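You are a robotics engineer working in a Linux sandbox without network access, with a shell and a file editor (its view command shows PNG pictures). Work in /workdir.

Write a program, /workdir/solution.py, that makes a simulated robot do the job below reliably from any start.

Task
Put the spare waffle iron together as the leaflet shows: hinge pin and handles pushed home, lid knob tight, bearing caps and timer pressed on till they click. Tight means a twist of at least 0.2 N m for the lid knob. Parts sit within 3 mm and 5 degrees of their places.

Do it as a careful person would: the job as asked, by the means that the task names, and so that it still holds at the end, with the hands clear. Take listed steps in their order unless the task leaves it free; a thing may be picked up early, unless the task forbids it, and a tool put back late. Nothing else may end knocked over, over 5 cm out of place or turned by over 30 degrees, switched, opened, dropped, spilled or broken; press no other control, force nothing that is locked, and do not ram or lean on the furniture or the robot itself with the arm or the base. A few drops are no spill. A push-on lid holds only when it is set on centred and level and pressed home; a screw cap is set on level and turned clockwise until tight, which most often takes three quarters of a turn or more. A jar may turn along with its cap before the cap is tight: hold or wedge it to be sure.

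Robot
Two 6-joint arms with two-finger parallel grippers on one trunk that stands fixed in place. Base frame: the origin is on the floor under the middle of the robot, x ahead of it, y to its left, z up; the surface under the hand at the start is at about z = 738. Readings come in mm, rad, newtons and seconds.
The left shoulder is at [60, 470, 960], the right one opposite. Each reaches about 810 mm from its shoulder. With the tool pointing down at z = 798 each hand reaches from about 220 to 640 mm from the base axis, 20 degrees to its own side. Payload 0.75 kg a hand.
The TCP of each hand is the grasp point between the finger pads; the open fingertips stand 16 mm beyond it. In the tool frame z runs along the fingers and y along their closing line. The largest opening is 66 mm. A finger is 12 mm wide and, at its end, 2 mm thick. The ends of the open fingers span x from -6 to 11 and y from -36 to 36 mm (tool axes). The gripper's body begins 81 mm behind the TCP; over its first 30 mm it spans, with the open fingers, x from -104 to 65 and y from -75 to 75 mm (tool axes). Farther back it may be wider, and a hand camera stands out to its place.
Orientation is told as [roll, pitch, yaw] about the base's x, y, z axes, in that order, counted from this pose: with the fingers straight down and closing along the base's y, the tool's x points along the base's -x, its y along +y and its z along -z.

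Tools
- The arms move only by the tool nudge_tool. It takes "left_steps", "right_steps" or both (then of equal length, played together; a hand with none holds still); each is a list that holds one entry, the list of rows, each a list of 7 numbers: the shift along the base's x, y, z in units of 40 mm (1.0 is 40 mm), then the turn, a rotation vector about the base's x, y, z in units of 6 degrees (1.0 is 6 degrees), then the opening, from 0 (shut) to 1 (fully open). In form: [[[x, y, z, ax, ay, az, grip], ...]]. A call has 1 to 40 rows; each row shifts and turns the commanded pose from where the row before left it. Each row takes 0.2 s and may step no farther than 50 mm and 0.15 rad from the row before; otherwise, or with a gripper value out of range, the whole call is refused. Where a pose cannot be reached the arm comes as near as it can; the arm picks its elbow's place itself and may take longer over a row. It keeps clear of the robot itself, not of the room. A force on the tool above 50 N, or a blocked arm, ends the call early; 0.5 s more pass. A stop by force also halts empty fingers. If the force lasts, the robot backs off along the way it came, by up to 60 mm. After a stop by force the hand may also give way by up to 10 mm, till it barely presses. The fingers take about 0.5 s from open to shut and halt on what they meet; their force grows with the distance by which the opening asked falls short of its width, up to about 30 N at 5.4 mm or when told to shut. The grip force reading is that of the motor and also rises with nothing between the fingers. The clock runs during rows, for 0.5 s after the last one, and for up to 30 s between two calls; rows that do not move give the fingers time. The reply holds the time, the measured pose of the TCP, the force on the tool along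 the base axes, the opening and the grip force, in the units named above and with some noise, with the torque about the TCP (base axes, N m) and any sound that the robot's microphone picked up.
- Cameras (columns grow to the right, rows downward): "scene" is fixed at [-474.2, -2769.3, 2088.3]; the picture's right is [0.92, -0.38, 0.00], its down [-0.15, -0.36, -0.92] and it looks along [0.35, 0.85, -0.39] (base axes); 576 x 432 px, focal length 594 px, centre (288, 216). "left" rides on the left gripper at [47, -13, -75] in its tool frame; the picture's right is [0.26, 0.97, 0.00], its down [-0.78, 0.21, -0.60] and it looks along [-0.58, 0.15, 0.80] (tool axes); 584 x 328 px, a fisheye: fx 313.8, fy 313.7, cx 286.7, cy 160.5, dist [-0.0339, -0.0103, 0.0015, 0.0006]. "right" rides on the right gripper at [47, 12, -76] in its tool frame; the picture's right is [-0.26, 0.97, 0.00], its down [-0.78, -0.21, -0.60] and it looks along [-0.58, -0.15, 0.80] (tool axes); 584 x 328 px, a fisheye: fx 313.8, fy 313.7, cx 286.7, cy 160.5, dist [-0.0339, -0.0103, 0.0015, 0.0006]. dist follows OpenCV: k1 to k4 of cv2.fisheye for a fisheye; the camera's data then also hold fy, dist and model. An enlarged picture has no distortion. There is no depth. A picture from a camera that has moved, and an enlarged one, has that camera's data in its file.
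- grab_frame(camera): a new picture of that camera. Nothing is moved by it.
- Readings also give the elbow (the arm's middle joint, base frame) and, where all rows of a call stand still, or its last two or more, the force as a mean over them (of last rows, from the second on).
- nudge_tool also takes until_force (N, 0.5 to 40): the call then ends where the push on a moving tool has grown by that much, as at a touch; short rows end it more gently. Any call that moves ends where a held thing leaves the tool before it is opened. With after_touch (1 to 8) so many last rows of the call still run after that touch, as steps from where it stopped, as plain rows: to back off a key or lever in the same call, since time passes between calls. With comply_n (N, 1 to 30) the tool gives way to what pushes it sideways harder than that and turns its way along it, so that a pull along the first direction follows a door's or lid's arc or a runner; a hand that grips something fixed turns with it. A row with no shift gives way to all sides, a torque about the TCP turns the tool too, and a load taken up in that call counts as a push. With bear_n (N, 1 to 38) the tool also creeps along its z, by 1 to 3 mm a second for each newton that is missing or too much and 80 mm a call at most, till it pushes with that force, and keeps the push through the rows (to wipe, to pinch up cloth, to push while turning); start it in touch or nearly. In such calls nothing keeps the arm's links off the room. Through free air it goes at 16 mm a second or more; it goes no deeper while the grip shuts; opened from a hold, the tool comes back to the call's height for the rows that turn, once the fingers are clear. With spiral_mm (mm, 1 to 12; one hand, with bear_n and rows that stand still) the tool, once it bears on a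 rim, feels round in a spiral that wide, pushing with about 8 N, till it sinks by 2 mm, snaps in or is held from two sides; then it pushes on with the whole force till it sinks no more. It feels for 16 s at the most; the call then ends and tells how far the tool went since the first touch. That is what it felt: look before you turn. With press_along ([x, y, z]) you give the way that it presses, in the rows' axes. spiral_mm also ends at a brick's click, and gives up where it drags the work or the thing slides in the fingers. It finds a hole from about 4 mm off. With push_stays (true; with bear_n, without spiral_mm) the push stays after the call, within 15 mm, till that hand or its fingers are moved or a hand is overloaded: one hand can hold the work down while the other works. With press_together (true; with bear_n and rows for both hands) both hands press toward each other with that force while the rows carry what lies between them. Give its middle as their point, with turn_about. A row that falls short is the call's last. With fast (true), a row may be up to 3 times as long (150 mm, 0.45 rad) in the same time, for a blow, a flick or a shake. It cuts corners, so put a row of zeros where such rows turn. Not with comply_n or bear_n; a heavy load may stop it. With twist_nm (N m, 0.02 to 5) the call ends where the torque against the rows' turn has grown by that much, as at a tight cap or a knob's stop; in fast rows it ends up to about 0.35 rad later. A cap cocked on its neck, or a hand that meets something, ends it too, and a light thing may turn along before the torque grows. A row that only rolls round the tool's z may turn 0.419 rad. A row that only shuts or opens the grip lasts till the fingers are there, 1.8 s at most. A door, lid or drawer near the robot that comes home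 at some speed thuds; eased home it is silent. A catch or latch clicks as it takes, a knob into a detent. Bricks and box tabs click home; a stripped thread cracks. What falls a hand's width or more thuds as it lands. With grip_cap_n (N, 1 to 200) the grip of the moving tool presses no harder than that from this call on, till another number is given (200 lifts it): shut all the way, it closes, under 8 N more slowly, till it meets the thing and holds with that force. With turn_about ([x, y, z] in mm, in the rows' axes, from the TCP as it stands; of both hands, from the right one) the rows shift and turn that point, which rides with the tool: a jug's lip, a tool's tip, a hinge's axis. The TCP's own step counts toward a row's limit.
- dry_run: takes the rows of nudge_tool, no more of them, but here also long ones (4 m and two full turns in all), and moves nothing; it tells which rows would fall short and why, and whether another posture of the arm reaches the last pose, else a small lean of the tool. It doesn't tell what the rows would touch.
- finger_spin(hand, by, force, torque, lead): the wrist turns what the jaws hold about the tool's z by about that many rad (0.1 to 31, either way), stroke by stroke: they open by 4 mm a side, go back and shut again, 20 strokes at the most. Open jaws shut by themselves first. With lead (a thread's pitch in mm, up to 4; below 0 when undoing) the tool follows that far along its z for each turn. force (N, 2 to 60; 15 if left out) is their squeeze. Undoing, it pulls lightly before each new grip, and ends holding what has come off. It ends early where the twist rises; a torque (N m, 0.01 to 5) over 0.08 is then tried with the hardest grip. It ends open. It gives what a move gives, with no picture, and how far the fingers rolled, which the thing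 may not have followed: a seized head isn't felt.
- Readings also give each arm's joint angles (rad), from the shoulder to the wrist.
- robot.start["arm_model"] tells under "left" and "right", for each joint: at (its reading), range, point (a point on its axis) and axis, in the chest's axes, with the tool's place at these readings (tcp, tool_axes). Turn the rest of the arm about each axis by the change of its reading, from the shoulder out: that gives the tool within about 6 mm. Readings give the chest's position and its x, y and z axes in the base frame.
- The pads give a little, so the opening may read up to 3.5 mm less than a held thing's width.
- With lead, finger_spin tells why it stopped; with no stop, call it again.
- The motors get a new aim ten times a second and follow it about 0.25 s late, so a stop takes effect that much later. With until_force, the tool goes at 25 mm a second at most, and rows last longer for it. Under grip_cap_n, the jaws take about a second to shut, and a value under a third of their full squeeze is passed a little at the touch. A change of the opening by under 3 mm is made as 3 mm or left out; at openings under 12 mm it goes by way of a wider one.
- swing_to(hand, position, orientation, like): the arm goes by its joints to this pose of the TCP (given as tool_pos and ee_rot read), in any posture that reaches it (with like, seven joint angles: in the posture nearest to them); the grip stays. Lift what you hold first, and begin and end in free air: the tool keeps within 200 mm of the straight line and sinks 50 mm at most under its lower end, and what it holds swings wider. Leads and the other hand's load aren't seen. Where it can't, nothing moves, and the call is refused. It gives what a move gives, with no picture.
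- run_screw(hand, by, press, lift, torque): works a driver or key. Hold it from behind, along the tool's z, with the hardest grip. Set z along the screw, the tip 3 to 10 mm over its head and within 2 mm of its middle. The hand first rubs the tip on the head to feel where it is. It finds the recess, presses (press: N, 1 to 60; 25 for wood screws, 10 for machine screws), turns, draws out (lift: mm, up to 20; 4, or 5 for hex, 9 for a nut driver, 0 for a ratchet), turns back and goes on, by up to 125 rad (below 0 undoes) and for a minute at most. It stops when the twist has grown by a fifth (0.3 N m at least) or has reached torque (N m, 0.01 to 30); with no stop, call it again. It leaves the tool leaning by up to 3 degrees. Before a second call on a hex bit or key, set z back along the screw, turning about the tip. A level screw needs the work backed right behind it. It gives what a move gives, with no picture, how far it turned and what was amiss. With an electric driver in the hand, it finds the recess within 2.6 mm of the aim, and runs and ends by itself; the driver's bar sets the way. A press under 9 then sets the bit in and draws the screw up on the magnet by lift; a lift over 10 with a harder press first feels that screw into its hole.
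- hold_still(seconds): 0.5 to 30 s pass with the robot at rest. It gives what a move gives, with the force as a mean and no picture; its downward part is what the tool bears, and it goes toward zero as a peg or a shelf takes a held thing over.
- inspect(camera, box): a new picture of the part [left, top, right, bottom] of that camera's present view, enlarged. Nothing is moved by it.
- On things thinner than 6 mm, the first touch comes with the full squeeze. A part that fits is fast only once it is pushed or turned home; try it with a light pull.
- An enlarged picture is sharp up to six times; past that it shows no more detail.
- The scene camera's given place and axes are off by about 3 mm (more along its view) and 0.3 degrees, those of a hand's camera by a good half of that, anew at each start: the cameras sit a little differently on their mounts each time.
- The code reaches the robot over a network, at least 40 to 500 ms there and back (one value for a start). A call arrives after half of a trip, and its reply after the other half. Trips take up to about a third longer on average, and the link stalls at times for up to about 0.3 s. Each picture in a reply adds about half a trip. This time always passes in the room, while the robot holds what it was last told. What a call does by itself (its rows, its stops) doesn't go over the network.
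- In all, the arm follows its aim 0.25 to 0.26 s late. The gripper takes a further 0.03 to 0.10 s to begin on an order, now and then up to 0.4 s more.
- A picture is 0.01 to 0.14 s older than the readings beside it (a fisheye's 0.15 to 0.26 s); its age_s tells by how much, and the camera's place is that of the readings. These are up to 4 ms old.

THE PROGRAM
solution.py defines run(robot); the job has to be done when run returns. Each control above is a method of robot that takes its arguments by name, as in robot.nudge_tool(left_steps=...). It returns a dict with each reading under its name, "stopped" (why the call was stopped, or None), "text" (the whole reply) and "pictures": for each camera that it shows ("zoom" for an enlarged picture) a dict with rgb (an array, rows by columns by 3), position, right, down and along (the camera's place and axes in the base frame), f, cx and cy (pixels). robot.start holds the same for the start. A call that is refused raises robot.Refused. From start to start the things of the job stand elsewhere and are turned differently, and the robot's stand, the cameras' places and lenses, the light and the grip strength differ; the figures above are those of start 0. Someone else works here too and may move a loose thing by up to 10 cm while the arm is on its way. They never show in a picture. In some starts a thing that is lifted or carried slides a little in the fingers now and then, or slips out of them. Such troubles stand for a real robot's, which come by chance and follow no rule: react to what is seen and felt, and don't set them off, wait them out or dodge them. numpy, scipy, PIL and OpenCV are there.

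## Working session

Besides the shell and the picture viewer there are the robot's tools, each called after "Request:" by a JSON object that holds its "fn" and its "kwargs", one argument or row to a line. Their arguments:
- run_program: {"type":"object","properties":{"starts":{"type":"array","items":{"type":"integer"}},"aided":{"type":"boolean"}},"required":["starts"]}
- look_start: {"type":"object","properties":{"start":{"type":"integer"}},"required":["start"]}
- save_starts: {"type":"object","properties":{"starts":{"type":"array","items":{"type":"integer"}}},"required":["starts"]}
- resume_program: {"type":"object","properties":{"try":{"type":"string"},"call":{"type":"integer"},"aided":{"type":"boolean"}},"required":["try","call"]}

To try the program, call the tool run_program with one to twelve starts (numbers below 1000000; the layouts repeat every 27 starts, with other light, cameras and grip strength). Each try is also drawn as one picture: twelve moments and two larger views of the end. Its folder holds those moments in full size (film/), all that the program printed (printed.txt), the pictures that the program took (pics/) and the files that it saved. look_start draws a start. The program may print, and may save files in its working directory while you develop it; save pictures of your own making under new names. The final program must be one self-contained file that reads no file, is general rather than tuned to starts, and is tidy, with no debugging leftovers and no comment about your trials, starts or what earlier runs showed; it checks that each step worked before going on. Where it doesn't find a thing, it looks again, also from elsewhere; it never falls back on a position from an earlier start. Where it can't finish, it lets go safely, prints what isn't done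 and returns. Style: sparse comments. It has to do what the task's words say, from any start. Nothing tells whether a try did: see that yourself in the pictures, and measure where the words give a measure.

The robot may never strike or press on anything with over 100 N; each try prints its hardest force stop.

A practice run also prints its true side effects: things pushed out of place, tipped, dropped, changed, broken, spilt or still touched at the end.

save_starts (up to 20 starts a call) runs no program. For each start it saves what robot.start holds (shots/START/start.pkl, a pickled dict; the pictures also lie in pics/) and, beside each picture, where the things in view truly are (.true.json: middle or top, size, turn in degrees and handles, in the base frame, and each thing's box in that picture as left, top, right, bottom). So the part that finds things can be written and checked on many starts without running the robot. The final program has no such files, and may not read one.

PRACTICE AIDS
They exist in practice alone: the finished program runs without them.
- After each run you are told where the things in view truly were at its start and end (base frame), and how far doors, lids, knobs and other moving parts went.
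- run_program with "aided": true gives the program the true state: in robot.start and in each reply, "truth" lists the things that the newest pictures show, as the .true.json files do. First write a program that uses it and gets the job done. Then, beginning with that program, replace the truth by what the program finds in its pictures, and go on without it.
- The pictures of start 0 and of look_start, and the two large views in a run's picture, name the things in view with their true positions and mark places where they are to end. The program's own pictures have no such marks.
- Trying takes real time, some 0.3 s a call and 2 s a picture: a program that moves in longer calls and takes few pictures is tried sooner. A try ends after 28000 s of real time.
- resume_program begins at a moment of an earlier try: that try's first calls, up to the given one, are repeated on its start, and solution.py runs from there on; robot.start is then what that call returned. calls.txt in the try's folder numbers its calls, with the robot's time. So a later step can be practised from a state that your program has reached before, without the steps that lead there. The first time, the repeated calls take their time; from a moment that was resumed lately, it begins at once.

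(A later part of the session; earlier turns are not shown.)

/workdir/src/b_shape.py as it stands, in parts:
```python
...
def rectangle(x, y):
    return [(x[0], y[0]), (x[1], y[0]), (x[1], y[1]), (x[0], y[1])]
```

```bash
cd /workdir; cat src/b_shape.py; cat src/dev_min.py; cat exp4.py
```

```text
# ---------------------------------------------------------------- shapes

CREASE, SOFT, INNER = 0, 1, 2
AXES = {"z": np.eye(3), "x": np.array([EY, EZ, EX]).T, "y": np.array([EZ, EX, EY]).T}


class Convex:
    """Half spaces n.p <= d, cut by a cylinder (centre, axis, radius) if one is given."""

    def __init__(self, n, d, tube=None):
        self.n, self.d, self.tube = np.array(n, float), np.array(d, float), tube

    def span(self, P, V, grow):
        den = V @ self.n.T
        den[np.abs(den) < 1e-9] = 1e-9
        t = (self.d + grow - P @ self.n.T) / den
        near = np.where(den < 0, t, -1e9).max(1)
        far = np.where(den > 0, t, 1e9).min(1)
        if self.tube:
            centre, axis, radius = self.tube
            p = P - centre
            p = p - np.outer(p @ axis, axis)
            v = V - np.outer(V @ axis, axis)
            a, b = (v * v).sum(1) + 1e-12, (p * v).sum(1)
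            disc = b * b - a * ((p * p).sum(1) - (radius + grow) ** 2)
            root = np.sqrt(np.maximum(disc, 0))
            near = np.where(disc > 0, np.maximum(near, (-b - root) / a), 1e9)
            far = np.minimum(far, (-b + root) / a)
        return near, far


def cuboid(x, y, z):
    return Convex(np.vstack([-np.eye(3), np.eye(3)]), [-x[0], -y[0], -z[0], x[1], y[1], z[1]])


def drum(radius, ends, centre=(0, 0), axis="z"):
    M = AXES[axis]
    return Convex([-M[:, 2], M[:, 2]], [-ends[0], ends[1]], (M @ vec(*centre, 0), M[:, 2], radius))


def hull(points):
    planes = np.unique(ConvexHull(points).equations.round(4), axis=0)
    return Convex(planes[:, :3], -planes[:, 3])


def pm(a, middle=0.0):
    return middle - a, middle + a


class Shape:
    """Sampled edges of a part, and the solids that hide them."""

    def __init__(self, step):
        self.step, self.rows, self.solids = step, [], []

    def add(self, P, D, A, B, kind, r, weight):
        n = len(P)
        self.rows.append(np.hstack([np.broadcast_to(np.asarray(v, float), (n, 3)) for v in (P, D, A, B)]
                                   + [np.tile([kind, r, weight], (n, 1))]))

    def count(self, length):
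        return max(2, int(length / self.step))

    def line(self, p, q, a, b, kind=CREASE, r=0.0, weight=1.0):
        p, q, a, b = vec(*p), vec(*q), unit(a), unit(b)
        n = self.count(np.linalg.norm(q - p))
        P = p + np.outer((np.arange(n) + 1) / (n + 1), q - p) - r * (a + b) / (1 + a @ b)
        self.add(P, unit(q - p), a, b, kind, r, weight)

    def ring(self, radius, level, a, b, kind=CREASE, r=0.0, centre=(0, 0), axis="z", keep=None, weight=1.0):
        """A circular edge; a and b are the (radial, axial) normals of its two faces."""
        a, b, M = unit(a), unit(b), AXES[axis]
        n = max(20, self.count(2 * np.pi * radius))
        t = np.arange(n) * 2 * np.pi / n
        out = np.stack([np.cos(t), np.sin(t), 0 * t], 1)
        inset = r * (a + b) / (1 + a @ b)
        P = (out * (radius - inset[0]) + vec(*centre, level - inset[1])) @ M.T
        D, A, B = np.cross(EZ, out) @ M.T, (out * a[0] + EZ * a[1]) @ M.T, (out * b[0] + EZ * b[1]) @ M.T
        k = np.ones(n, bool) if keep is None else keep(out @ M.T)
        self.add(P[k], D[k], A[k], B[k], kind, r, weight)

    def rod(self, radius, ends, centre=(0, 0), axis="z", solid=True):
        M = AXES[axis]
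        n = self.count(ends[1] - ends[0])
        P = np.array([M @ vec(*centre, h) for h in np.linspace(*ends, n + 2)[1:-1]])
        sides = [M[:, 0], M[:, 1], -M[:, 0], -M[:, 1]]
        for i in range(4):
            self.add(P, M[:, 2], sides[i], sides[i - 1], SOFT, radius, 1.0)
        if solid:
            self.solid(drum(radius, ends, centre, axis))

    def prism(self, outline, ends, axis="z", r=0.0, caps=(CREASE, CREASE), sides=True, skip=(), weight=1.0):
        """Edges of an extruded outline; anticlockwise for a body, clockwise for a hole."""
        M, outline = AXES[axis], np.array(outline, float)
        along = np.roll(outline, -1, 0) - outline
        normals = [M @ unit((d[1], -d[0], 0)) for d in along]
        for i, p in enumerate(outline):
            if i not in skip:
                for level, sign, kind in zip(ends, (-1, 1), caps):
                    if kind is not None:
                        face = M[:, 2] * (-sign if kind == INNER else sign)
                        self.line(M @ vec(*p, level), M @ vec(*(p + along[i]), level), normals[i], face, kind,
                                  r if kind != INNER else 0, weight)
            if sides and i not in skip and (i - 1) % len(outline) not in skip:
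                convex = along[i - 1][0] * along[i][1] - along[i - 1][1] * along[i][0] > 0
                self.line(M @ vec(*p, ends[0]), M @ vec(*p, ends[1]), normals[i - 1], normals[i],
                          CREASE if convex else INNER, r if convex else 0, weight)

    def box(self, x, y, z, solid=True, **how):
        self.prism(rectangle(x, y), z, **how)
        if solid:
            self.solid(cuboid(x, y, z), r=how.get("r", 0.0))

    def patch(self, x, y, z, weight=1.0):
        corners = rectangle(x, y)
        for i in range(4):
            self.line((*corners[i - 1], z), (*corners[i], z), EZ, EZ, INNER, weight=weight)

    def solid(self, body, hole=None, r=0.0):
        self.solids.append((body, hole, 0.25 + 0.45 * r))

    def done(self):
        E = np.vstack(self.rows)
        self.P, self.D, self.A, self.B = E[:, 0:3], E[:, 3:6], E[:, 6:9], E[:, 9:12]
        self.kind, self.r, self.weight = E[:, 12:].T
        self.middle = (self.P.min(0) + self.P.max(0)) / 2
        self.size = np.linalg.norm(self.P - self.middle, axis=1).max()
        return self

    def facing(self, eye):
        """Places of the edge samples as seen from eye, which of them face it, and which are outline."""
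        v = eye - self.P
        v /= np.linalg.norm(v, axis=1, keepdims=True)
        a, b = (self.A * v).sum(1), (self.B * v).sum(1)
        outline = (a > 0) != (b > 0)
        n = np.where(outline[:, None], self.A * np.abs(b)[:, None] + self.B * np.abs(a)[:, None], self.A + self.B)
        X = self.P + n * (self.r / np.maximum(np.linalg.norm(n, axis=1), 1e-9))[:, None]
        seen = np.where(self.kind == CREASE, (a > 0) | (b > 0),
                        np.where(self.kind == SOFT, outline, (a > 0.05) & (b > 0.05)))
        return X, seen, outline

    def hides(self, X, eye, grow=None):
        V = eye - X
        length = np.linalg.norm(V, axis=1)
        V = V / length[:, None]
        hidden = np.zeros(len(X), bool)
        for body, hole, slack in self.solids:
            g = -slack if grow is None else grow
            near, far = body.span(X, V, g)
            near, far = np.maximum(near, 0), np.minimum(far, length)
            hit = near < far
            if hole is not None and hit.any():
                first, last = hole.span(X, V, -g)
                hit &= (near < first) | (far > last)
            hidden |= hit
        return hidden


def rectangle(x, y):
    return [(x[0], y[0]), (x[1], y[0]), (x[1], y[1]), (x[0], y[1])]

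import pickle
def tool_of(r, hand):
    a = r[hand + "_ee_rot"]
    return pose(r[hand + "_tool_pos"], rz(a[2]) @ ry(a[1]) @ rx(a[0]) @ DOWN)

CAM = {}
class Dev:
    def __init__(self, robot):
        self.robot = robot
        self.r = robot.start
        self.cmd = {h: tool_of(self.r, h) for h in SIDE}
        self.grip = {h: 1.0 for h in SIDE}
        self.pic = dict(self.r["pictures"])
        self.mount = {h: inv(self.cmd[h]) @ Camera(self.pic[h]).T for h in SIDE if h in self.pic}
    def q(self, hand):
        return np.delete(np.array(self.r[hand + "_joint angles"]), 2)
    def tool(self, hand):
        return tool_of(self.r, hand)
    def rows(self, hand, Ts, grip=None, **kw):
        if grip is not None: self.grip[hand] = grip
        rows = []
        A = self.cmd[hand]
        for B in Ts:
            rows.append(list((B[:3,3]-A[:3,3])/40) + list(rotvec(B[:3,:3]@A[:3,:3].T)/(6*DEG)) + [self.grip[hand]])
            A = B
        for i in range(0, len(rows), 40):
            self.r = self.robot.nudge_tool(**{hand + "_steps": [[[float(x) for x in r] for r in rows[i:i+40]]]}, **kw)
        self.cmd[hand] = A
        extra = {k: v for k, v in self.r.items() if not k.startswith(("left_", "right_", "chest", "left joints", "right joints")) and k not in ("text", "pictures", "truth", "time") and v is not None}
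        if extra: print("  !!", extra)
        return self.r
    def line(self, hand, B, step=30, astep=0.1, rest=1, **kw):
        A = self.cmd[hand]
        d, a = gap(A, B)
        n = int(max(1, np.ceil(d/step), np.ceil(a/astep)))
        return self.rows(hand, [blend(A, B, (i+1)/n) for i in range(n)] + [B]*rest, **kw)
    def arc(self, hand, B, step=35, astep=0.12, **kw):
        qa = joints_for(hand, self.cmd[hand]); qb = joints_for(hand, B)
        if qa is None: qa = self.q(hand)
        if qb is None:
            print("unreachable", hand, B.round(2)); return None
        n = 1
        while True:
            Ts = [self.cmd[hand]] + [forward(hand, qa + (qb-qa)*(i+1)/n) for i in range(n)]
            g = np.array([gap(Ts[i], Ts[i+1]) for i in range(n)])
            if g[:,0].max() < step and g[:,1].max() < astep: break
            n += 1
        return self.rows(hand, Ts[1:] + [B], **kw)
    def cam(self, name):
        c = Camera(self.pic[name])
        if name != "scene": c.T = self.tool(name) @ self.mount[name]
        return c
    def zoom(self, name, P, size):
        c = self.cam(name)
        uv = c.project(np.asarray(P, float))
        half = max(size/2 * c.f[0] / np.linalg.norm(P - c.T[:3,3]), 20)
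        H, W = c.rgb.shape[:2]
        k = 4/3 if name == "scene" else 1
        box = [int(max(0, uv[0]-half*k)), int(max(0, uv[1]-half)), int(min(W, uv[0]+half*k)), int(min(H, uv[1]+half))]
        if box[2]-box[0] < 10 or box[3]-box[1] < 10:
            print("out of view", name, P); return None
        return self.robot.inspect(camera=name, box=box)
    def look_pose(self, hand, target, dist, azim, elev, pix=(287, 90)):
        """Tool pose that puts target at the pixel, seen from azim/elev."""
        target = np.asarray(target, float)
        d = vec(np.cos(azim)*np.cos(elev), np.sin(azim)*np.cos(elev), -np.sin(elev))
        c = Camera(self.pic[hand]); c.T = self.mount[hand]
        ray = c.rays(vec(*pix))
        best = None
        for spin in np.arange(-180, 180, 10)*DEG:
            ax = np.cross(ray, d); R = rot(unit(ax)*np.arctan2(np.linalg.norm(ax), ray@d))
            R = rot(d*spin) @ R
            T = pose(target - d*dist - R @ self.mount[hand][:3,3], R)
            q = joints_for(hand, T, 0.05)
            if q is None or q[4] < 0.3: continue
            cost = abs(q[3]) + 0.3*abs(q[5]) + 0.3*abs(q[4]-1.3)
            if best is None or cost < best[0]: best = (cost, T)
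        return None if best is None else best[1]
def truth(r, name, k=0):
    t = [x for x in r["truth"] if x["name"] == name][k]
    return flat(t["centre"][0], t["centre"][1], t["foot_top_z"][0], t["yaw"]*DEG)

def tool_pose(hand, p, tilt, spin, side=0.0):
    w = np.asarray(p) - shoulder(hand); az = np.arctan2(w[1], w[0])
    return pose(p, rz(az) @ rx(side) @ ry(-tilt) @ rz(spin) @ DOWN)

def run(robot):
    d = Dev(robot)
    r0 = robot.start
    F = truth(r0, "waffle iron frame"); zt = F[2,3]
    LOG = []
    rs = np.random.RandomState(int(F[0,3]))
    def snap(hand, tag):
        r = robot.hold_still(seconds=0.5); d.r = r
        z = robot.grab_frame(camera=hand)
        LOG.append(dict(tag=tag, hand=hand, r={k:v for k,v in r.items() if k not in ("pictures","truth")}, cmd=d.cmd[hand].copy(), pic=z["pictures"][hand], truth=z["truth"], grip=d.grip[hand]))
    for h in SIDE:
        snap(h, "start")
        d.arc(h, pose((330, 480*SIDE[h], 1020), DOWN))
    for h in SIDE:
        for g in (1.0, 0.75, 0.5, 0.25, 0.0, 1.0):
            d.rows(h, [d.cmd[h]]*4, grip=g); snap(h, "finger")
            if g in (0.5, 0.0):
                z = d.zoom(h, apply(d.tool(h), (0,0,0)), 70)
                LOG.append(dict(LOG[-1], tag="tip", pic=z["pictures"]["zoom"]))
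        n = 0
        while n < 24:
            p = vec(rs.uniform(300, 620), SIDE[h]*rs.uniform(-100, 480), zt + rs.uniform(170, 290))
            if p[0] > F[0,3] - 10: continue
            T = tool_pose(h, p, rs.uniform(-15, 35)*DEG, rs.uniform(-100, 100)*DEG, rs.uniform(-15,15)*DEG)
            if joints_for(h, T, 0.08) is None: continue
            c = Camera(d.pic[h]); c.T = T @ d.mount[h]
            g = c.on_level(vec(287, 130), zt)
            if not (380 < g[0] < 700 and -560 < g[1] < 420): continue
            n += 1
            d.arc(h, T); snap(h, "pose")
            if n % 4 == 0:
                for dv in ((0,0,-12), (0,0,12), (0,12,0), (0,-12,0)):
                    d.line(h, shifted(d.cmd[h], dv), step=6); snap(h, "small")
        d.arc(h, pose((330, 480*SIDE[h], 1020), DOWN))
    pickle.dump(LOG, open("log.pkl", "wb"))
```

```bash
cd /workdir; cat pmodels.py; cat meas.py
```

```text
# parametric models used for measuring
def m_block(p, s):
    w,hx,t,c=p['w'],p['hx'],p['top'],p['c']
    half=[(w,p['z0']),(w,t-c),(w-c,t),(p['slot']+c,t),(p['slot'],t-c),(p['slot'],p['z1'])]
    s.prism(half+[(-y,z) for y,z in half[::-1]],pm(hx),'x')
    s.box(pm(p['px']),pm(p['py']),(0,p['z0']),caps=(CREASE,None))
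    s.solid(cuboid(pm(hx),pm(w),(p['z0'],p['z1'])))
    for k in (-1,1):
        s.solid(hull([(x,k*y,z) for x in pm(hx) for y,z in half]))
P_block=dict(w=19,hx=12,z0=12,z1=28,top=40,slot=11.4,c=1.5,px=6.6,py=10.5)
def m_cap(p,s):
    s.box(pm(p['hx']),pm(p['hy']),(p['z0'],p['top']),r=1.5)
    for k in (-1,1):
        y=sorted((k*p['yi'],k*p['hy']))
        s.box(pm(p['hx']),y,(0,p['z0']),caps=(CREASE,None),solid=False,skip=(0 if k>0 else 2,))
        s.solid(cuboid(pm(p['hx']),y,(0,p['z0'])),cuboid(pm(12.5),pm(19.5),(-5,50)))
        for j in (-1,1):
            s.line((j*p['hx'],k*p['yi'],1),(j*p['hx'],k*p['yi'],p['z0']),(j,0,0),(0,-k,0))
            s.line((j*p['xi'],k*p['yi'],1),(j*p['xi'],k*p['yi'],p['z0']),(-j,0,0),(0,-k,0))
P_cap=dict(hx=15.5,hy=24.5,z0=30,top=36,yi=12.5,xi=12.5)
def m_handle(p,s):
    s.prism(rectangle(pm(p['hy']),(0,p['h'])),(-p['hx'],p['xc']),'x')
    s.solid(cuboid((-p['hx'],p['xc']),pm(p['hy']),(0,p['h'])),cuboid((-50,20),pm(p['iy']),pm(p['iz'],10)))
    s.box((p['xc'],p['hx']),pm(p['hy']),(0,p['h']),r=1.5)
    s.prism(rectangle(pm(p['iy']),pm(p['iz'],10))[::-1],(-p['hx']+p['c'],20),'x',caps=(CREASE,None),sides=False)
P_handle=dict(hx=37,hy=12,h=20,xc=31,r=1.5,iy=8.3,iz=6.3,c=1)
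def m_pin(p,s):
    s.box(pm(p['hx']),(-p['hy'],p['y1']),(0,p['h']),r=p['r'])
    s.rod(p['R'],(p['y1'],p['hy']),(10,0),'y')
    s.ring(p['R'],p['hy'],(1,0),(0,1),centre=(10,0),axis='y',r=p['rt'])
P_pin=dict(hx=10,hy=45,y1=-15,h=20,r=2,R=4,rt=0.5)
def m_knob(p,s):
    s.rod(p['R'],(p['z0'],p['z1']))
    s.ring(p['R'],p['z1'],(1,0),(1,1)); s.ring(p['Rt'],p['top'],(1,1),(0,1)); s.ring(p['R'],p['z0'],(1,0),(1,-1))
    s.solid(drum(p['Rt'],(6,p['top'])))
P_knob=dict(R=15,z0=6.5,z1=19,Rt=13.3,top=21)
def m_timer(p,s):
    s.box(pm(p['hx']),pm(p['hy']),(p['z1'],p['top']),r=p['r'])
    s.box(pm(p['lx']),pm(p['ly']),(0,p['z1']),caps=(CREASE,None))
    s.patch(pm(p['dx']),(p['d0'],p['d1']),p['top']+0.2)
    s.ring(p['br'],p['top']+p['bh'],(1,0),(0,1),centre=(0,p['by']))
P_timer=dict(hx=24,hy=18,z1=10,top=19,r=2,lx=24,ly=18,dx=19,d0=-1,d1=15,br=4.5,by=-9,bh=1)
def m_frame(p,s):
    s.box(pm(p['hx']),pm(p['hy']),(p['z0'],p['h']),r=p['r'])
    s.prism(rectangle(pm(p['fx']+p['fw']),pm(p['fy']+p['fw'])),(p['h'],p['fz']),caps=(INNER,CREASE),sides=False)
    s.prism(rectangle(pm(p['fx']),pm(p['fy']))[::-1],(p['h'],p['fz']),caps=(INNER,CREASE),sides=False)
    s.solid(cuboid(pm(p['fx']+p['fw']),pm(p['fy']+p['fw']),(p['h'],p['fz'])),cuboid(pm(p['fx']),pm(p['fy']),(0,50)))
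    for k,n in ((-1,'xl'),(1,'xr')):
        s.box(pm(p['px'],k*p[n]),pm(p['py']),(p['h'],p['top']),r=p['pr'],caps=(INNER,CREASE),solid=False)
        s.solid(cuboid(pm(p['px'],k*p[n]),pm(p['py']),(p['h'],p['top'])),cuboid(pm(p['sx']+p['c'],k*p[n]),pm(p['sy']+p['c']),(90,120)),r=1)
        s.prism(rectangle(pm(p['sx'],k*p[n]),pm(p['sy']))[::-1],(90,p['top']-p['cz']),caps=(None,CREASE),sides=False)
        s.prism(rectangle(pm(p['sx']+p['c'],k*p[n]),pm(p['sy']+p['c']))[::-1],(90,p['top']),caps=(None,CREASE),sides=False)
    s.patch(pm(p['lw'],p['lx']),pm(p['lh'],p['ly']),p['h']+0.3)
    s.ring(p['gr'],p['h']+2,(1,0),(0,1),centre=(p['gx'],p['gy']))
P_frame=dict(hx=170,hy=105,h=16,r=3,fx=101.5,fy=91.5,fw=4,fz=20,px=15,py=28,top=104,xl=150,xr=150,z0=2,pr=0.8,sx=7,sy=11,c=1.2,cz=1.2,lx=140,ly=-70,lw=22,lh=20,gr=4,gx=-140,gy=-70)
def m_pan(p,s):
    for k in (-1,1):
        for (a,b,c,d) in (((k*p['hx'],-80),(k*p['hx'],80),(k,0,0),0),((-90,k*p['hy']),(90,k*p['hy']),(0,k,0),1)):
            c=vec(*c); i=-c[:2]*p['t']
            s.line((*a,p['h']),(*b,p['h']),c,EZ); s.line((*(a+i),p['h']),(*(b+i),p['h']),-c,EZ)
            s.line((*a,0),(*b,0),c,-EZ,r=p['r']); s.line((*(a+i),p['f']),(*(b+i),p['f']),-c,EZ,INNER)
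        s.box(pm(p['tx']),sorted((k*p['ty0'],k*p['ty1'])),(p['tz'],p['top']))
    s.solid(cuboid(pm(p['hx']),pm(p['hy']),(0,p['h'])),cuboid(pm(p['hx']-p['t']),pm(p['hy']-p['t']),(p['f'],50)),r=2)
P_pan=dict(hx=100,hy=90,h=17,t=2,r=3,f=2,tx=22,ty0=87,ty1=90,tz=17,top=32)
def m_housing(p,s):
    R,h=p['R'],p['h']
    off=lambda P: np.abs(P[:,0])>0.19
    s.ring(R,h,(1,0),(0,1),keep=off); s.ring(p['Ri'],h,(-1,0),(0,1),keep=off); s.ring(R,0,(1,0),(0,-1),r=p['r'])
    s.ring(p['Rf'],p['f'],(-1,0),(0,1),INNER)
    s.rod(R,(3,h),solid=False); s.solid(drum(R,(0,h)),drum(p['Ri'],(p['f'],99)),r=2)
    for k in (-1,1):
        for j in (-1,1):
            s.line((j*p['nx'],k*(p['Ri']-1),h),(j*p['nx'],k*(R-1.5),h),(-j,0,0),EZ)
    z=(p['s0'],p['s1'])
    s.box((-p['xs'],-94),pm(p['sw']),z,skip=(1,)); s.box((94,p['x1']),pm(p['sw']),z,skip=(3,))
    s.box((p['x1'],p['x2']),pm(p['tw']),(p['t0'],p['t1']),skip=(3,))
    for k in (-1,1):
        y=sorted((k*p['ly0'],k*p['ly1'])); c=(p['lz'],-p['lx'])
        s.rod(p['lr'],y,c,'y')
        for e,n in zip(y,(-1,1)):
            s.ring(p['lr'],e,(1,0),(0,n),centre=c,axis='y',keep=lambda P:P[:,2]>-0.6); s.ring(p['lh'],e,(-1,0),(0,n),centre=c,axis='y')
        s.box((-p['ax'],-93),y,(p['a0'],p['a1']),skip=(1,))
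P_housing=dict(R=95,h=28,Ri=88,Rf=86,r=2,f=4,nx=14,s0=10,s1=24,xs=164,sw=11,x1=195,x2=254,tw=7.5,t0=12,t1=22,ly0=15,ly1=26,lx=112,lz=40,lr=9,lh=5,ax=120,a0=14,a1=24)
def m_lid(p,s):
    R=p['R']
    s.ring(R,0,(1,0),(0,-1)); s.rod(R,(0,p['h']),solid=False); s.solid(drum(R,(0,p['h'])))
    s.ring(R,p['h'],(1,0),(1,1)); s.ring(p['R1'],p['h1'],(1,1),(0.1,1)); s.solid(drum(p['R1'],(0,p['h1'])))
    s.ring(p['hr'],p['hz'],(-1,0),(0,1))
    s.box((p['c0'],p['c1']),pm(p['cw']),(p['cb'],p['ct']),caps=(None,CREASE))
    s.box((96,p['x2']),pm(p['tw']),(p['t0'],p['t1']),skip=(3,))
    c=(p['lz'],-p['lx'])
    s.rod(p['lr'],pm(p['ly']),c,'y')
    for n in (-1,1):
        s.ring(p['lr'],n*p['ly'],(1,0),(0,n),centre=c,axis='y',keep=lambda P:P[:,0]<0.5); s.ring(p['lh'],n*p['ly'],(-1,0),(0,n),centre=c,axis='y')
    s.box((-p['ax'],-94),pm(p['ly']),(p['a0'],p['a1']),skip=(1,))
P_lid=dict(R=95,h=20,R1=84,h1=32,hr=4.8,hz=36,c0=42,c1=78,cw=12,cb=35,ct=46,x2=250,tw=7.5,t0=16,t1=26,lx=116,lz=14,lr=9,ly=15,lh=5,ax=108,a0=12,a1=22)
def m_eared(p,s):
    R,h=p['R'],p['h']
    off=lambda P: np.abs(P[:,0])>0.16
    s.ring(R,h,(1,0),(0,1),keep=off); s.ring(p['Ri'],h,(-1,0),(0,1)); s.ring(R,0,(1,0),(0,-1),r=p['r']); s.rod(R,(2,h),solid=False)
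    s.solid(drum(R,(0,h)),drum(p['Ri'],(p['f'],99)),r=1)
    s.box(pm(p['ew']),(87,p['ey']),(p['e0'],p['e1']),skip=(0,)); s.box(pm(p['ew']),(-p['ey'],-87),(p['e0'],p['e1']),skip=(2,))
    for i in range(-3,4):
        for j in range(-3,4):
            if i*i+j*j<=9: s.box(pm(p['b'],i*p['pitch']),pm(p['b'],j*p['pitch']),(p['f'],p['bz']),caps=(None,CREASE),sides=False)
P_eared=dict(R=87,h=24,Ri=80,r=1,f=10,ew=13,ey=115,e0=14,e1=25,b=6.5,pitch=22,bz=18)
def m_bossed(p,s):
    s.ring(p['R'],p['h'],(1,0),(0,1),r=p['r']); s.ring(p['R'],p['z0'],(1,0),(0,-1),r=p['r']); s.rod(p['R'],(p['z0']+1,p['h']-1),solid=False); s.solid(drum(p['R'],(p['z0'],p['h'])),r=1.5)
    s.rod(p['br'],(p['h'],p['bz'])); s.ring(p['br'],p['bz'],(1,0),(0,1),r=0.5); s.ring(p['br'],p['h'],(1,0),(0,1),INNER)
    s.rod(p['sr'],(p['bz'],p['top'])); s.ring(p['sr'],p['top'],(1,0),(0,1),r=0.8); s.ring(p['sr'],p['bz'],(1,0),(0,1),INNER)
P_bossed=dict(R=87,h=14,z0=2,r=1,br=11,bz=37,sr=4,top=57)
MODELS={'bearing block':(m_block,P_block,1.5,0,['w','hx','top']),'bearing cap':(m_cap,P_cap,1.5,0,['hy','top']),'iron handle':(m_handle,P_handle,1.5,0,['hx']),
'hinge pin':(m_pin,P_pin,1.5,0,['hy']),'lid knob':(m_knob,P_knob,1.5,0,['R','top']),'clip-on timer':(m_timer,P_timer,1.5,0,['hx']),'waffle iron frame':(m_frame,P_frame,2.5,0,['hx','hy','top']),
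'drip pan':(m_pan,P_pan,3,0,['hx','hy','top']),'iron housing':(m_housing,P_housing,2.5,-45,['R']),'iron lid':(m_lid,P_lid,2.5,-62.5,['R','ct']),'eared waffle grid':(m_eared,P_eared,3,0,['R','e1']),'bossed waffle grid':(m_bossed,P_bossed,2.5,0,['R','top'])}
import sys,pickle,json,os
for f in ('src/a_core.py','src/b_shape.py','pmodels.py'): exec(open(f).read())
from PIL import Image, ImageDraw
np.set_printoptions(suppress=True,precision=2,linewidth=200)
L=pickle.load(open('runs/006_start7/log.pkl','rb'))
for k in (1,3,4,8,11): L+=[dict(e,start=k) for e in pickle.load(open(f'runs/007_start{k}/log.pkl','rb'))]
def build(name,p):
    fn,p0,step,off,fix=MODELS[name]
    s=Shape(step)
    if name in CNT:
        it=iter(CNT[name]); s.count=lambda l: next(it)
    else:
        CNT[name]=[]; c=s.count
        s.count=lambda l:(CNT[name].append(c(l)),CNT[name][-1])[1]
    fn(p,s); return s.done()
CNT={}
def prep(rgb):
    return cv2.GaussianBlur(np.sqrt(rgb.astype(np.float32)+2)*16,(0,0),1.0)
def fingermask(e):
    return None
def samples(s,cam,T):
    eye=apply(inv(T),cam.T[:3,3]); X,seen,o=s.facing(eye)
    i=np.where(seen)[0]; i=i[~s.hides(X[i],eye)]
    uv=cam.project(apply(T,X[i])); t=cam.project(apply(T,X[i]+0.3*s.D[i]))-uv
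    t/=np.linalg.norm(t,axis=1,keepdims=True)+1e-9
    ok=(uv>3).all(1)&(uv<vec(*cam.rgb.shape[1::-1])-4).all(1)
    return i[ok],uv[ok],np.stack([-t[:,1],t[:,0]],1)[ok]
def profile(img,uv,n,R):
    k=np.arange(-R-1,R+2,dtype=np.float32); t=np.stack([n[:,1],-n[:,0]],1); acc=0
    for d in (-1.5,0,1.5):
        m=(uv[:,None]+d*t[:,None]+k[None,:,None]*n[:,None]).astype(np.float32)
        acc=acc+cv2.remap(img,m[...,0],m[...,1],cv2.INTER_LINEAR,borderMode=cv2.BORDER_REPLICATE)/3
    return np.linalg.norm(acc[:,2:]-acc[:,:-2],axis=2)/2
def search(img,uv,n,R):
    g=profile(img,uv,n,R+5); k=np.arange(-R,R+1); h=g[:,5:-5]-np.maximum(np.minimum(g[:,2:-8],g[:,1:-9]),np.minimum(g[:,8:-2],g[:,9:-1])); g=g[:,4:-4]
    peak=(g[:,1:-1]>=g[:,2:])&(g[:,1:-1]>g[:,:-2])&(h>0.7)&(h>0.3*g[:,1:-1])
    sc=np.where(peak,np.clip(h,0,8)**.6*np.exp(-.5*(k/(0.6*R))**2),0); j=sc.argmax(1); r=np.arange(len(j))
    a,b,c=g[r,j],g[r,j+1],g[r,j+2]
    return k[j]+0.5*(a-c)/np.minimum(a-2*b+c,-1e-6), sc[r,j]>0
def coarse(s,cam,T,img,R=70):
    gx=cv2.Sobel(img,-1,1,0)/8; gy=cv2.Sobel(img,-1,0,1)/8
    i,uv,n=samples(s,cam,T); sel=np.random.RandomState(0).permutation(len(i))[:300]; uv,n=uv[sel],n[sel]
    hx,hy=cv2.GaussianBlur(gx,(0,0),3),cv2.GaussianBlur(gy,(0,0),3)
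    maps=[cv2.copyMakeBorder(cv2.GaussianBlur(cv2.dilate(np.clip(np.linalg.norm(gx*np.cos(a)+gy*np.sin(a),axis=2)-1.2*np.linalg.norm(hx*np.cos(a)+hy*np.sin(a),axis=2),0,3).astype(np.float32),np.ones((3,3))),(0,0),2),R,R,R,R,0) for a in np.arange(8)*np.pi/8]
    b=np.round(np.arctan2(n[:,1],n[:,0])/np.pi*8).astype(int)%8; acc=0
    for (u,v),k in zip(np.round(uv).astype(int),b): acc=acc+maps[k][v:v+2*R+1,u:u+2*R+1]-0.6*maps[(k+4)%8][v:v+2*R+1,u:u+2*R+1]
    dv,du=np.unravel_index(acc.argmax(),acc.shape); c=uv.mean(0)
    a,b=cam.rays(c+(du-R,dv-R)),cam.rays(c); cam.T=pose(cam.T[:3,3],rot(np.cross(a,b))@cam.T[:3,:3])
def moved(cam,T,x):
    c=T[:3,3]; Rm=rot(x[3:6]*0.01); return pose(c+x[:3],Rm@T[:3,:3])
def V(name,j=None): return [i for i,e in enumerate(L) if e['hand']=='scene' and e['name']==name and (j is None or e['j'] in j)]
def run(name,views,free=True,rounds=(12,9,6,6,4,4,3,3,2,2),extra_fix=()):
    fn,p0,step,off,fix=MODELS[name]; p=dict(p0); build(name,p)
    keys=[k for k in p if k not in fix and k not in extra_fix] if free else []
    cams=[Camera(L[v]['pic']) for v in views]; imgs=[prep(c.rgb) for c in cams]
    Ts=[]
    for v in views:
        t=[x for x in L[v]['truth'] if x['name']==name]
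        t=min(t,key=lambda x:np.linalg.norm(vec(*x['centre'][:2])-L[v]['T'][:2,3]))
        Ts.append(flat(*t['centre'][:2],t['foot_top_z'][0],t['yaw']*DEG)@flat(off,0,0))
    s=build(name,p)
    for c,T,im in zip(cams,Ts,imgs): coarse(s,c,T,im,int(c.f[0]*(0.1 if c.rgb.shape[0]>500 else 0.016)))
    T0=[T.copy() for T in Ts]
    for it,R in enumerate(rounds):
        s=build(name,p); M=[]
        for c,T,im in zip(cams,Ts,imgs):
            i,uv,n=samples(s,c,T); d,ok=search(im,uv,n,R); M.append((i[ok],(uv+d[:,None]*n)[ok],n[ok]))
        ks=keys if it>=2 else []
        cache={}
        def res(x):
            key=tuple(x[:len(ks)])
            if key not in cache:
                q=dict(p); q.update({k:p[k]+x[j] for j,k in enumerate(ks)}); cache[key]=build(name,q)
            s=cache[key]; o=[]
            for v,(c,T,(i,uv,n)) in enumerate(zip(cams,Ts,M)):
                T=moved(c,T,x[len(ks)+6*v:][:6]); X=s.facing(apply(inv(T),c.T[:3,3]))[0][i]
                o.append(((c.project(apply(T,X))-uv)*n).sum(1))
                sc=c.rgb.shape[0]<500; w=rotvec(T[:3,:3]@T0[v][:3,:3].T); dd=(T[:3,3]-T0[v][:3,3])@c.T[:3,2]
                o.append(np.repeat(np.r_[w*(vec(100,100,60) if sc else 5),dd*(0.1 if sc else 0.002)],25))
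            o.append(np.array([(p[k]+x[j]-p0[k])*0.15 for j,k in enumerate(ks)]))
            return np.concatenate(o)
        nk=len(ks); sizes=[len(m[0])+100 for m in M]; ed=np.r_[0,np.cumsum(sizes)]
        def jac(x):
            r0=res(x); J=np.zeros((len(r0),len(x)))
            for j in range(nk):
                y=x.copy(); y[j]+=1e-3; J[:,j]=(res(y)-r0)/1e-3
            for j in range(6):
                y=x.copy(); y[nk+j::6]+=1e-3; dr=(res(y)-r0)/1e-3
                for v in range(len(views)): J[ed[v]:ed[v+1],nk+6*v+j]=dr[ed[v]:ed[v+1]]
            return J
        x=np.zeros(nk+6*len(views))
        for _ in range(2):
            J=jac(x)
            r0=res(x); dx=x*0
            for _ in range(6):
                w=1/(1+((r0+J@dx)/max(R/4,0.5))**2); dx=-np.linalg.solve((J.T*w)@J+1e-6*np.eye(len(x)),(J.T*w)@r0)
            x=x+dx
        class r: pass
        r.x=x; r.fun=res(x)
        x=r.x; p.update({k:p[k]+x[j] for j,k in enumerate(ks)}); Ts=[moved(c,T,x[len(ks)+6*v:][:6]) for v,(c,T) in enumerate(zip(cams,Ts))]
    print(name,'med res %.2f'%np.median(np.abs(r.fun)),{k:round(float(v),2) for k,v in p.items()})
    s=build(name,p); out=[]
    for v,c,T in zip(views,cams,Ts):
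        im=cv2.resize((255*(c.rgb/255.)**0.7).astype(np.uint8),None,fx=2,fy=2,interpolation=cv2.INTER_CUBIC)
        i,uv,n=samples(s,c,T)
        for u in uv: cv2.circle(im,tuple(np.round((u*2+.5)*4).astype(int)),6,(0,255,0) if 'andle' in name or 'pin' in name else (255,0,0),-1,cv2.LINE_AA,2)
        lo=np.clip(uv.min(0)*2-25,0,1168).astype(int); hi=np.clip(uv.max(0)*2+25,0,1168).astype(int); f=-1 if c.rgb.shape[0]>500 else 1
        out.append(im[lo[1]:hi[1],lo[0]:hi[0]][::f,::f])
        pickle.dump((c.T,T),open(f'tmp/fit{v}.pkl','wb'))
    return out
def sheet(ims,cols,w,path='tmp/a.png'):
    M=Image.new('RGB',(w*cols,w*((len(ims)+cols-1)//cols)))
    for k,a in enumerate(ims):
        im=Image.fromarray(np.ascontiguousarray(a)); f=w/max(im.size); M.paste(im.resize((int(im.width*f),int(im.height*f)),Image.LANCZOS),((k%cols)*w,(k//cols)*w))
    M.save(path)
if __name__=='__main__':
    ims=[]
    for n,v in (('bearing block',[0,1,2]),('bearing cap',[3,4,5]),('iron handle',[6,7,8]),('hinge pin',[9,10,11]),('lid knob',[12,13,14]),('clip-on timer',[15,16,17])): ims+=run(n,v)
    sheet(ims,6,320)
```

View /workdir/start0/pics/000_scene.png

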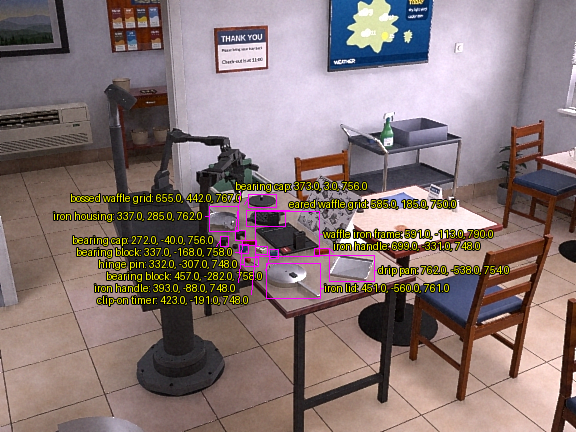

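```bash
cd /workdir; cat mont.py showlog.py crop.py; cat > tmp/v.py <<'E'
import pickle,sys,numpy as np,cv2
from PIL import Image
L=pickle.load(open('runs/008_start3/log.pkl','rb'))
print([(i,e['tag'],e['hand'][0]) for i,e in enumerate(L)])
idx=[i for i,e in enumerate(L) if e['tag']=='pose'][::4][:12]
M=Image.new('RGB',(584*3,328*4))
for k,i in enumerate(idx): M.paste(Image.fromarray(L[i]['pic']['rgb']),((k%3)*584,(k//3)*328))
M.save('tmp/a.png')
print(L[5]['r']['text'])
print({k:v for k,v in L[5]['pic'].items() if k!='rgb'})
E
rm -f tmp/a.png; python tmp/v.py
```

```text
import sys
from PIL import Image, ImageDraw
def mont(files,out,cols=3,scale=1.0,rot=0):
    ims=[Image.open(f).convert('RGB') for f in files]
    if rot: ims=[i.rotate(rot,expand=True) for i in ims]
    ims=[i.resize((int(i.width*scale),int(i.height*scale)),Image.LANCZOS) if scale!=1 else i for i in ims]
    w=max(i.width for i in ims);h=max(i.height for i in ims)
    rows=(len(ims)+cols-1)//cols
    M=Image.new('RGB',(w*cols,h*rows))
    for k,i in enumerate(ims):
        ImageDraw.Draw(i).text((3,3),files[k].split('/')[-1],fill=(255,255,0))
        M.paste(i,((k%cols)*w,(k//cols)*h))
    M.save(out)
if __name__=='__main__':
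    out=sys.argv[1];cols=int(sys.argv[2]);scale=float(sys.argv[3]);rot=int(sys.argv[4])
    mont(sys.argv[5:],out,cols,scale,rot)
import pickle,sys,numpy as np
from PIL import Image, ImageDraw
L=pickle.load(open(sys.argv[1],'rb'))
idx=[int(i) for i in sys.argv[4:]]
if not idx:
    for i,e in enumerate(L): print(i,e['name'],e['j'],e['view'],e['pic']['rgb'].shape,round(e['pic']['f']))
    sys.exit()
cols=int(sys.argv[2]);sc=float(sys.argv[3])
w=int(584*sc)
M=Image.new('RGB',(w*cols,w*((len(idx)+cols-1)//cols)))
for k,i in enumerate(idx):
    a=(255*(L[i]['pic']['rgb']/255.)**0.7).astype(np.uint8)
    im=Image.fromarray(a).rotate(180).resize((w,w),Image.LANCZOS)
    ImageDraw.Draw(im).text((3,3),str(i),fill=(255,255,0))
    M.paste(im,((k%cols)*w,(k//cols)*w))
M.save('tmp/a.png')
import pickle,sys,numpy as np,cv2
from PIL import Image
L=pickle.load(open(sys.argv[1],'rb'))
ims=[]
for a in sys.argv[4:]:
    i,x0,y0,w,g=a.split(',');i,x0,y0,w=int(i),int(x0),int(y0),int(w)
    im=(255*(L[i]['pic']['rgb'][::-1,::-1]/255.)**float(g)).astype(np.uint8)[y0:y0+w,x0:x0+w]
    ims.append(Image.fromarray(im))
cols=int(sys.argv[2]);w=int(sys.argv[3])
M=Image.new('RGB',(w*cols,w*((len(ims)+cols-1)//cols)))
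for k,im in enumerate(ims): M.paste(im.resize((w,w),Image.LANCZOS),((k%cols)*w,(k//cols)*w))
M.save('tmp/a.png')
[(0, 'start', 'l'), (1, 'start', 'r'), (2, 'finger', 'l'), (3, 'finger', 'l'), (4, 'finger', 'l'), (5, 'tip', 'l'), (6, 'finger', 'l'), (7, 'finger', 'l'), (8, 'tip', 'l'), (9, 'finger', 'l'), (10, 'pose', 'l'), (11, 'pose', 'l'), (12, 'pose', 'l'), (13, 'pose', 'l'), (14, 'small', 'l'), (15, 'small', 'l'), (16, 'small', 'l'), (17, 'small', 'l'), (18, 'pose', 'l'), (19, 'pose', 'l'), (20, 'pose', 'l'), (21, 'pose', 'l'), (22, 'small', 'l'), (23, 'small', 'l'), (24, 'small', 'l'), (25, 'small', 'l'), (26, 'pose', 'l'), (27, 'pose', 'l'), (28, 'pose', 'l'), (29, 'pose', 'l'), (30, 'small', 'l'), (31, 'small', 'l'), (32, 'small', 'l'), (33, 'small', 'l'), (34, 'pose', 'l'), (35, 'pose', 'l'), (36, 'pose', 'l'), (37, 'pose', 'l'), (38, 'small', 'l'), (39, 'small', 'l'), (40, 'small', 'l'), (41, 'small', 'l'), (42, 'pose', 'l'), (43, 'pose', 'l'), (44, 'pose', 'l'), (45, 'pose', 'l'), (46, 'small', 'l'), (47, 'small', 'l'), (48, 'small', 'l'), (49, 'small', 'l'), (50, 'pose', 'l'), (51, 'pose', 'l'), (52, 'pose', 'l'), (53, 'pose', 'l'), (54, 'small', 'l'), (55, 'small', 'l'), (56, 'small', 'l'), (57, 'small', 'l'), (58, 'finger', 'r'), (59, 'finger', 'r'), (60, 'finger', 'r'), (61, 'tip', 'r'), (62, 'finger', 'r'), (63, 'finger', 'r'), (64, 'tip', 'r'), (65, 'finger', 'r'), (66, 'pose', 'r'), (67, 'pose', 'r'), (68, 'pose', 'r'), (69, 'pose', 'r'), (70, 'small', 'r'), (71, 'small', 'r'), (72, 'small', 'r'), (73, 'small', 'r'), (74, 'pose', 'r'), (75, 'pose', 'r'), (76, 'pose', 'r'), (77, 'pose', 'r'), (78, 'small', 'r'), (79, 'small', 'r'), (80, 'small', 'r'), (81, 'small', 'r'), (82, 'pose', 'r'), (83, 'pose', 'r'), (84, 'pose', 'r'), (85, 'pose', 'r'), (86, 'small',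 'r'), (87, 'small', 'r'), (88, 'small', 'r'), (89, 'small', 'r'), (90, 'pose', 'r'), (91, 'pose', 'r'), (92, 'pose', 'r'), (93, 'pose', 'r'), (94, 'small', 'r'), (95, 'small', 'r'), (96, 'small', 'r'), (97, 'small', 'r'), (98, 'pose', 'r'), (99, 'pose', 'r'), (100, 'pose', 'r'), (101, 'pose', 'r'), (102, 'small', 'r'), (103, 'small', 'r'), (104, 'small', 'r'), (105, 'small', 'r'), (106, 'pose', 'r'), (107, 'pose', 'r'), (108, 'pose', 'r'), (109, 'pose', 'r'), (110, 'small', 'r'), (111, 'small', 'r'), (112, 'small', 'r'), (113, 'small', 'r')]
time: 15.8
left_tool_pos: [332.0, 479.9, 1027.0]
left_ee_rot: [-0.019, 0.003, -0.002]
left_contact_force: [8.2, 0.7, 3.7]
left_mean force: [8.86, 1.06, 2.75]
left_moment: [-0.08, 0.04, -0.05]
left_gripper_width: 33.0
left_grasp_force: 0.0
left_joint angles: [-0.051, -0.276, 0.0, 1.974, 0.019, 1.449, -0.056]
left_elbow: [36.0, 469.0, 1264.9]
right_tool_pos: [330.6, -479.6, 1020.6]
right_ee_rot: [0.002, 0.005, 0.0]
right_contact_force: [9.7, 0.4, 1.5]
right_mean force: [9.18, -0.18, 2.96]
right_moment: [-0.02, 0.28, 0.0]
right_gripper_width: 66.0
right_grasp_force: 0.1
right_joint angles: [-0.038, -0.276, 0.0, 1.997, 0.002, 1.428, -0.038]
right_elbow: [34.9, -469.1, 1265.0]
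chest position: [0.1, -0.1, 960.0]
chest axes: [[1.0, 0.0, 0.0], [0.0, 1.0, 0.0], [0.0, 0.0, 1.0]]
{'position': array([ 285.1,  468.3, 1104. ]), 'right': array([-0.2543,  0.9669, -0.0186]), 'down': array([0.7778, 0.2159, 0.5903]), 'along': array([ 0.5748,  0.1357, -0.8069]), 'f': 656.2, 'cx': 286.8, 'cy': 353.5, 'age_s': 0.221}
```

View /workdir/tmp/a.png

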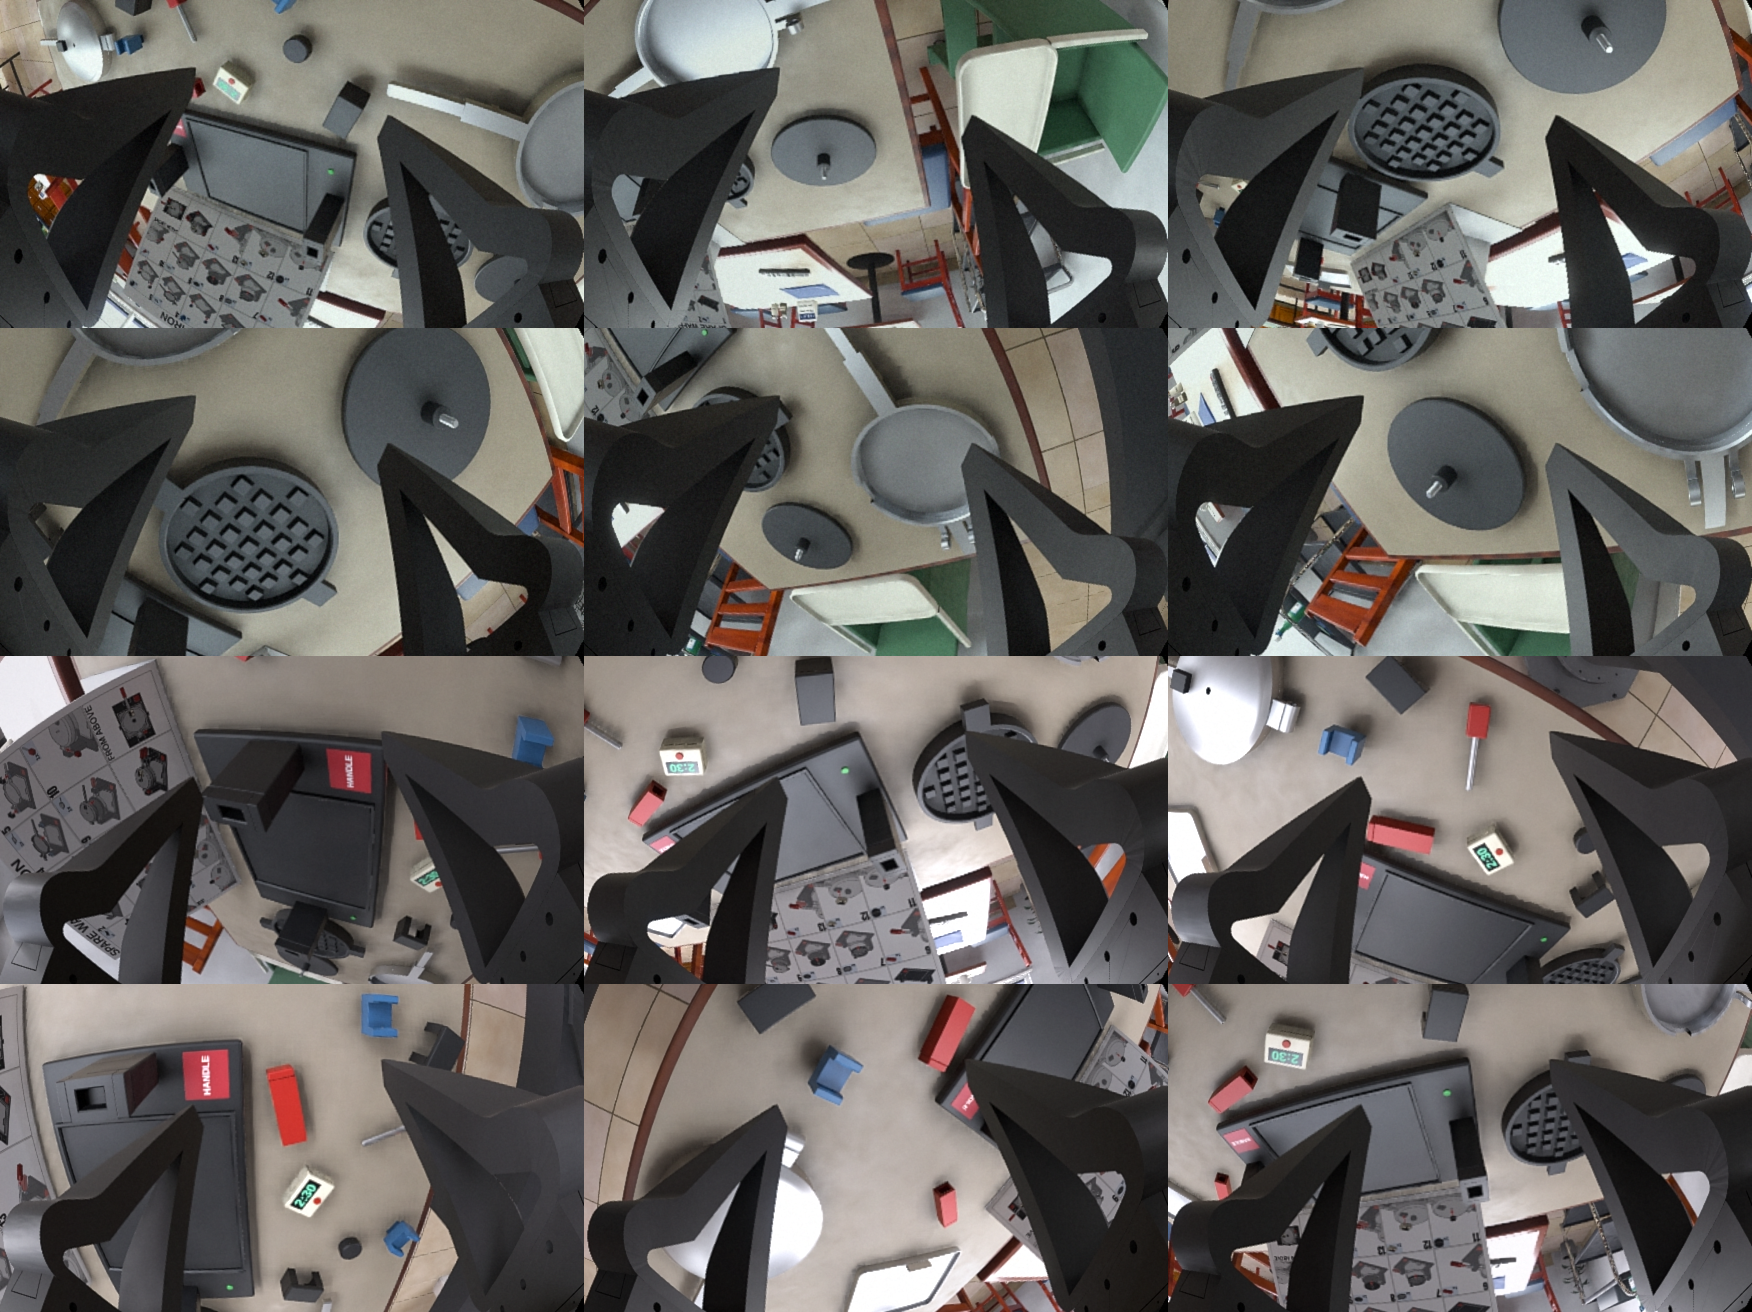

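```bash
cd /workdir; cat shots/0/pics/000_scene.true.json | head -c 1500; echo; cat > topview.py <<'E'
import json,glob,sys,numpy as np,cv2
def truth_of(s):
    out={}
    for f in sorted(glob.glob(f'shots/{s}/pics/*.true.json')):
        d=json.load(open(f)); d=d['things'] if isinstance(d,dict) else d
        for t in d: out[(t['name'],round(t['centre'][0]),round(t['centre'][1]))]=t
    return list(out.values())
COL={'bearing block':(255,100,0),'bearing cap':(0,0,0),'iron handle':(0,0,255),'hinge pin':(255,0,255),'lid knob':(60,60,60),'clip-on timer':(0,160,160)}
def draw(ts,k=0.3):
    im=np.full((int(800*k),int(1500*k),3),255,np.uint8)
    px=lambda x,y:(int((650-y)*k),int((950-x)*k))
    for sy in (470,-470): cv2.circle(im,px(60,sy),int(590*k),(180,220,180),1)
    for t in ts:
        a=np.radians(t['yaw']); c=np.array(t['centre'][:2]); R=np.array([[np.cos(a),-np.sin(a)],[np.sin(a),np.cos(a)]]); w,h=t['size'][:2]
        P=[px(*(c+R@(sx*w/2,sy*h/2))) for sx,sy in ((-1,-1),(1,-1),(1,1),(-1,1))]
        if t['name'] in COL: cv2.fillPoly(im,[np.array(P)],COL[t['name']])
        else: cv2.polylines(im,[np.array(P)],True,(0,0,0),1)
    return im
if __name__=='__main__':
    ims=[]
    for s in range(28):
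        im=draw(truth_of(s)); cv2.putText(im,str(s),(5,15),0,0.5,(0,0,0)); cv2.rectangle(im,(0,0),im.shape[1::-1],(0,0,0)); ims.append(im)
    cv2.imwrite('tmp/a.png',np.vstack([np.hstack(ims[i:i+4]) for i in range(0,28,4)]))
E
rm -f tmp/a.png; python topview.py
```

```text
{"time_s": 0.0, "things": [{"name": "waffle iron frame", "centre": [591.0, -113.0, 790.0], "size": [340.0, 210.0, 104.0], "yaw": -84.0, "tilt": 0, "foot_top_z": [738.0, 842.0], "box": [255, 211, 319, 256]}, {"name": "drip pan", "centre": [762.0, -538.0, 754.0], "size": [200.0, 180.0, 32.0], "yaw": -130.0, "tilt": 0, "foot_top_z": [738.0, 770.0], "box": [329, 255, 374, 281]}, {"name": "bearing block", "centre": [337.0, -168.0, 758.0], "size": [24.0, 38.0, 40.0], "yaw": -98.0, "tilt": 0, "foot_top_z": [738.0, 778.0], "box": [239, 244, 248, 253]}, {"name": "bearing block", "centre": [457.0, -282.0, 758.0], "size": [24.0, 38.0, 40.0], "yaw": 61.0, "tilt": 0, "foot_top_z": [738.0, 778.0], "box": [269, 249, 278, 258]}, {"name": "iron housing", "centre": [337.0, 285.0, 762.0], "size": [418.0, 190.0, 49.0], "yaw": 95.0, "tilt": 0, "foot_top_z": [738.0, 787.0], "box": [209, 206, 238, 231]}, {"name": "eared waffle grid", "centre": [585.0, 185.0, 750.0], "size": [174.0, 230.0, 25.0], "yaw": -87.0, "tilt": 0, "foot_top_z": [738.0, 763.0], "box": [246, 210, 285, 226]}, {"name": "bossed waffle grid", "centre": [655.0, 442.0, 767.0], "size": [174.0, 174.0, 57.0], "yaw": -12.0, "tilt": 0, "foot_top_z": [738.0, 795.0], "box": [248, 194, 276, 207]}, {"name": "iron lid", "centre": [451.0, -560.0, 761.0], "size": [375.0, 190.0, 46.0], "yaw": -77.0, "tilt": 0, "foot_top_z": [738.0, 784.0], "box": [266, 263, 320, 298]}, {"name": "hinge pin", "centre": [332.0, -307.0, 748.0], "size": [20.0, 90.0, 2
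```

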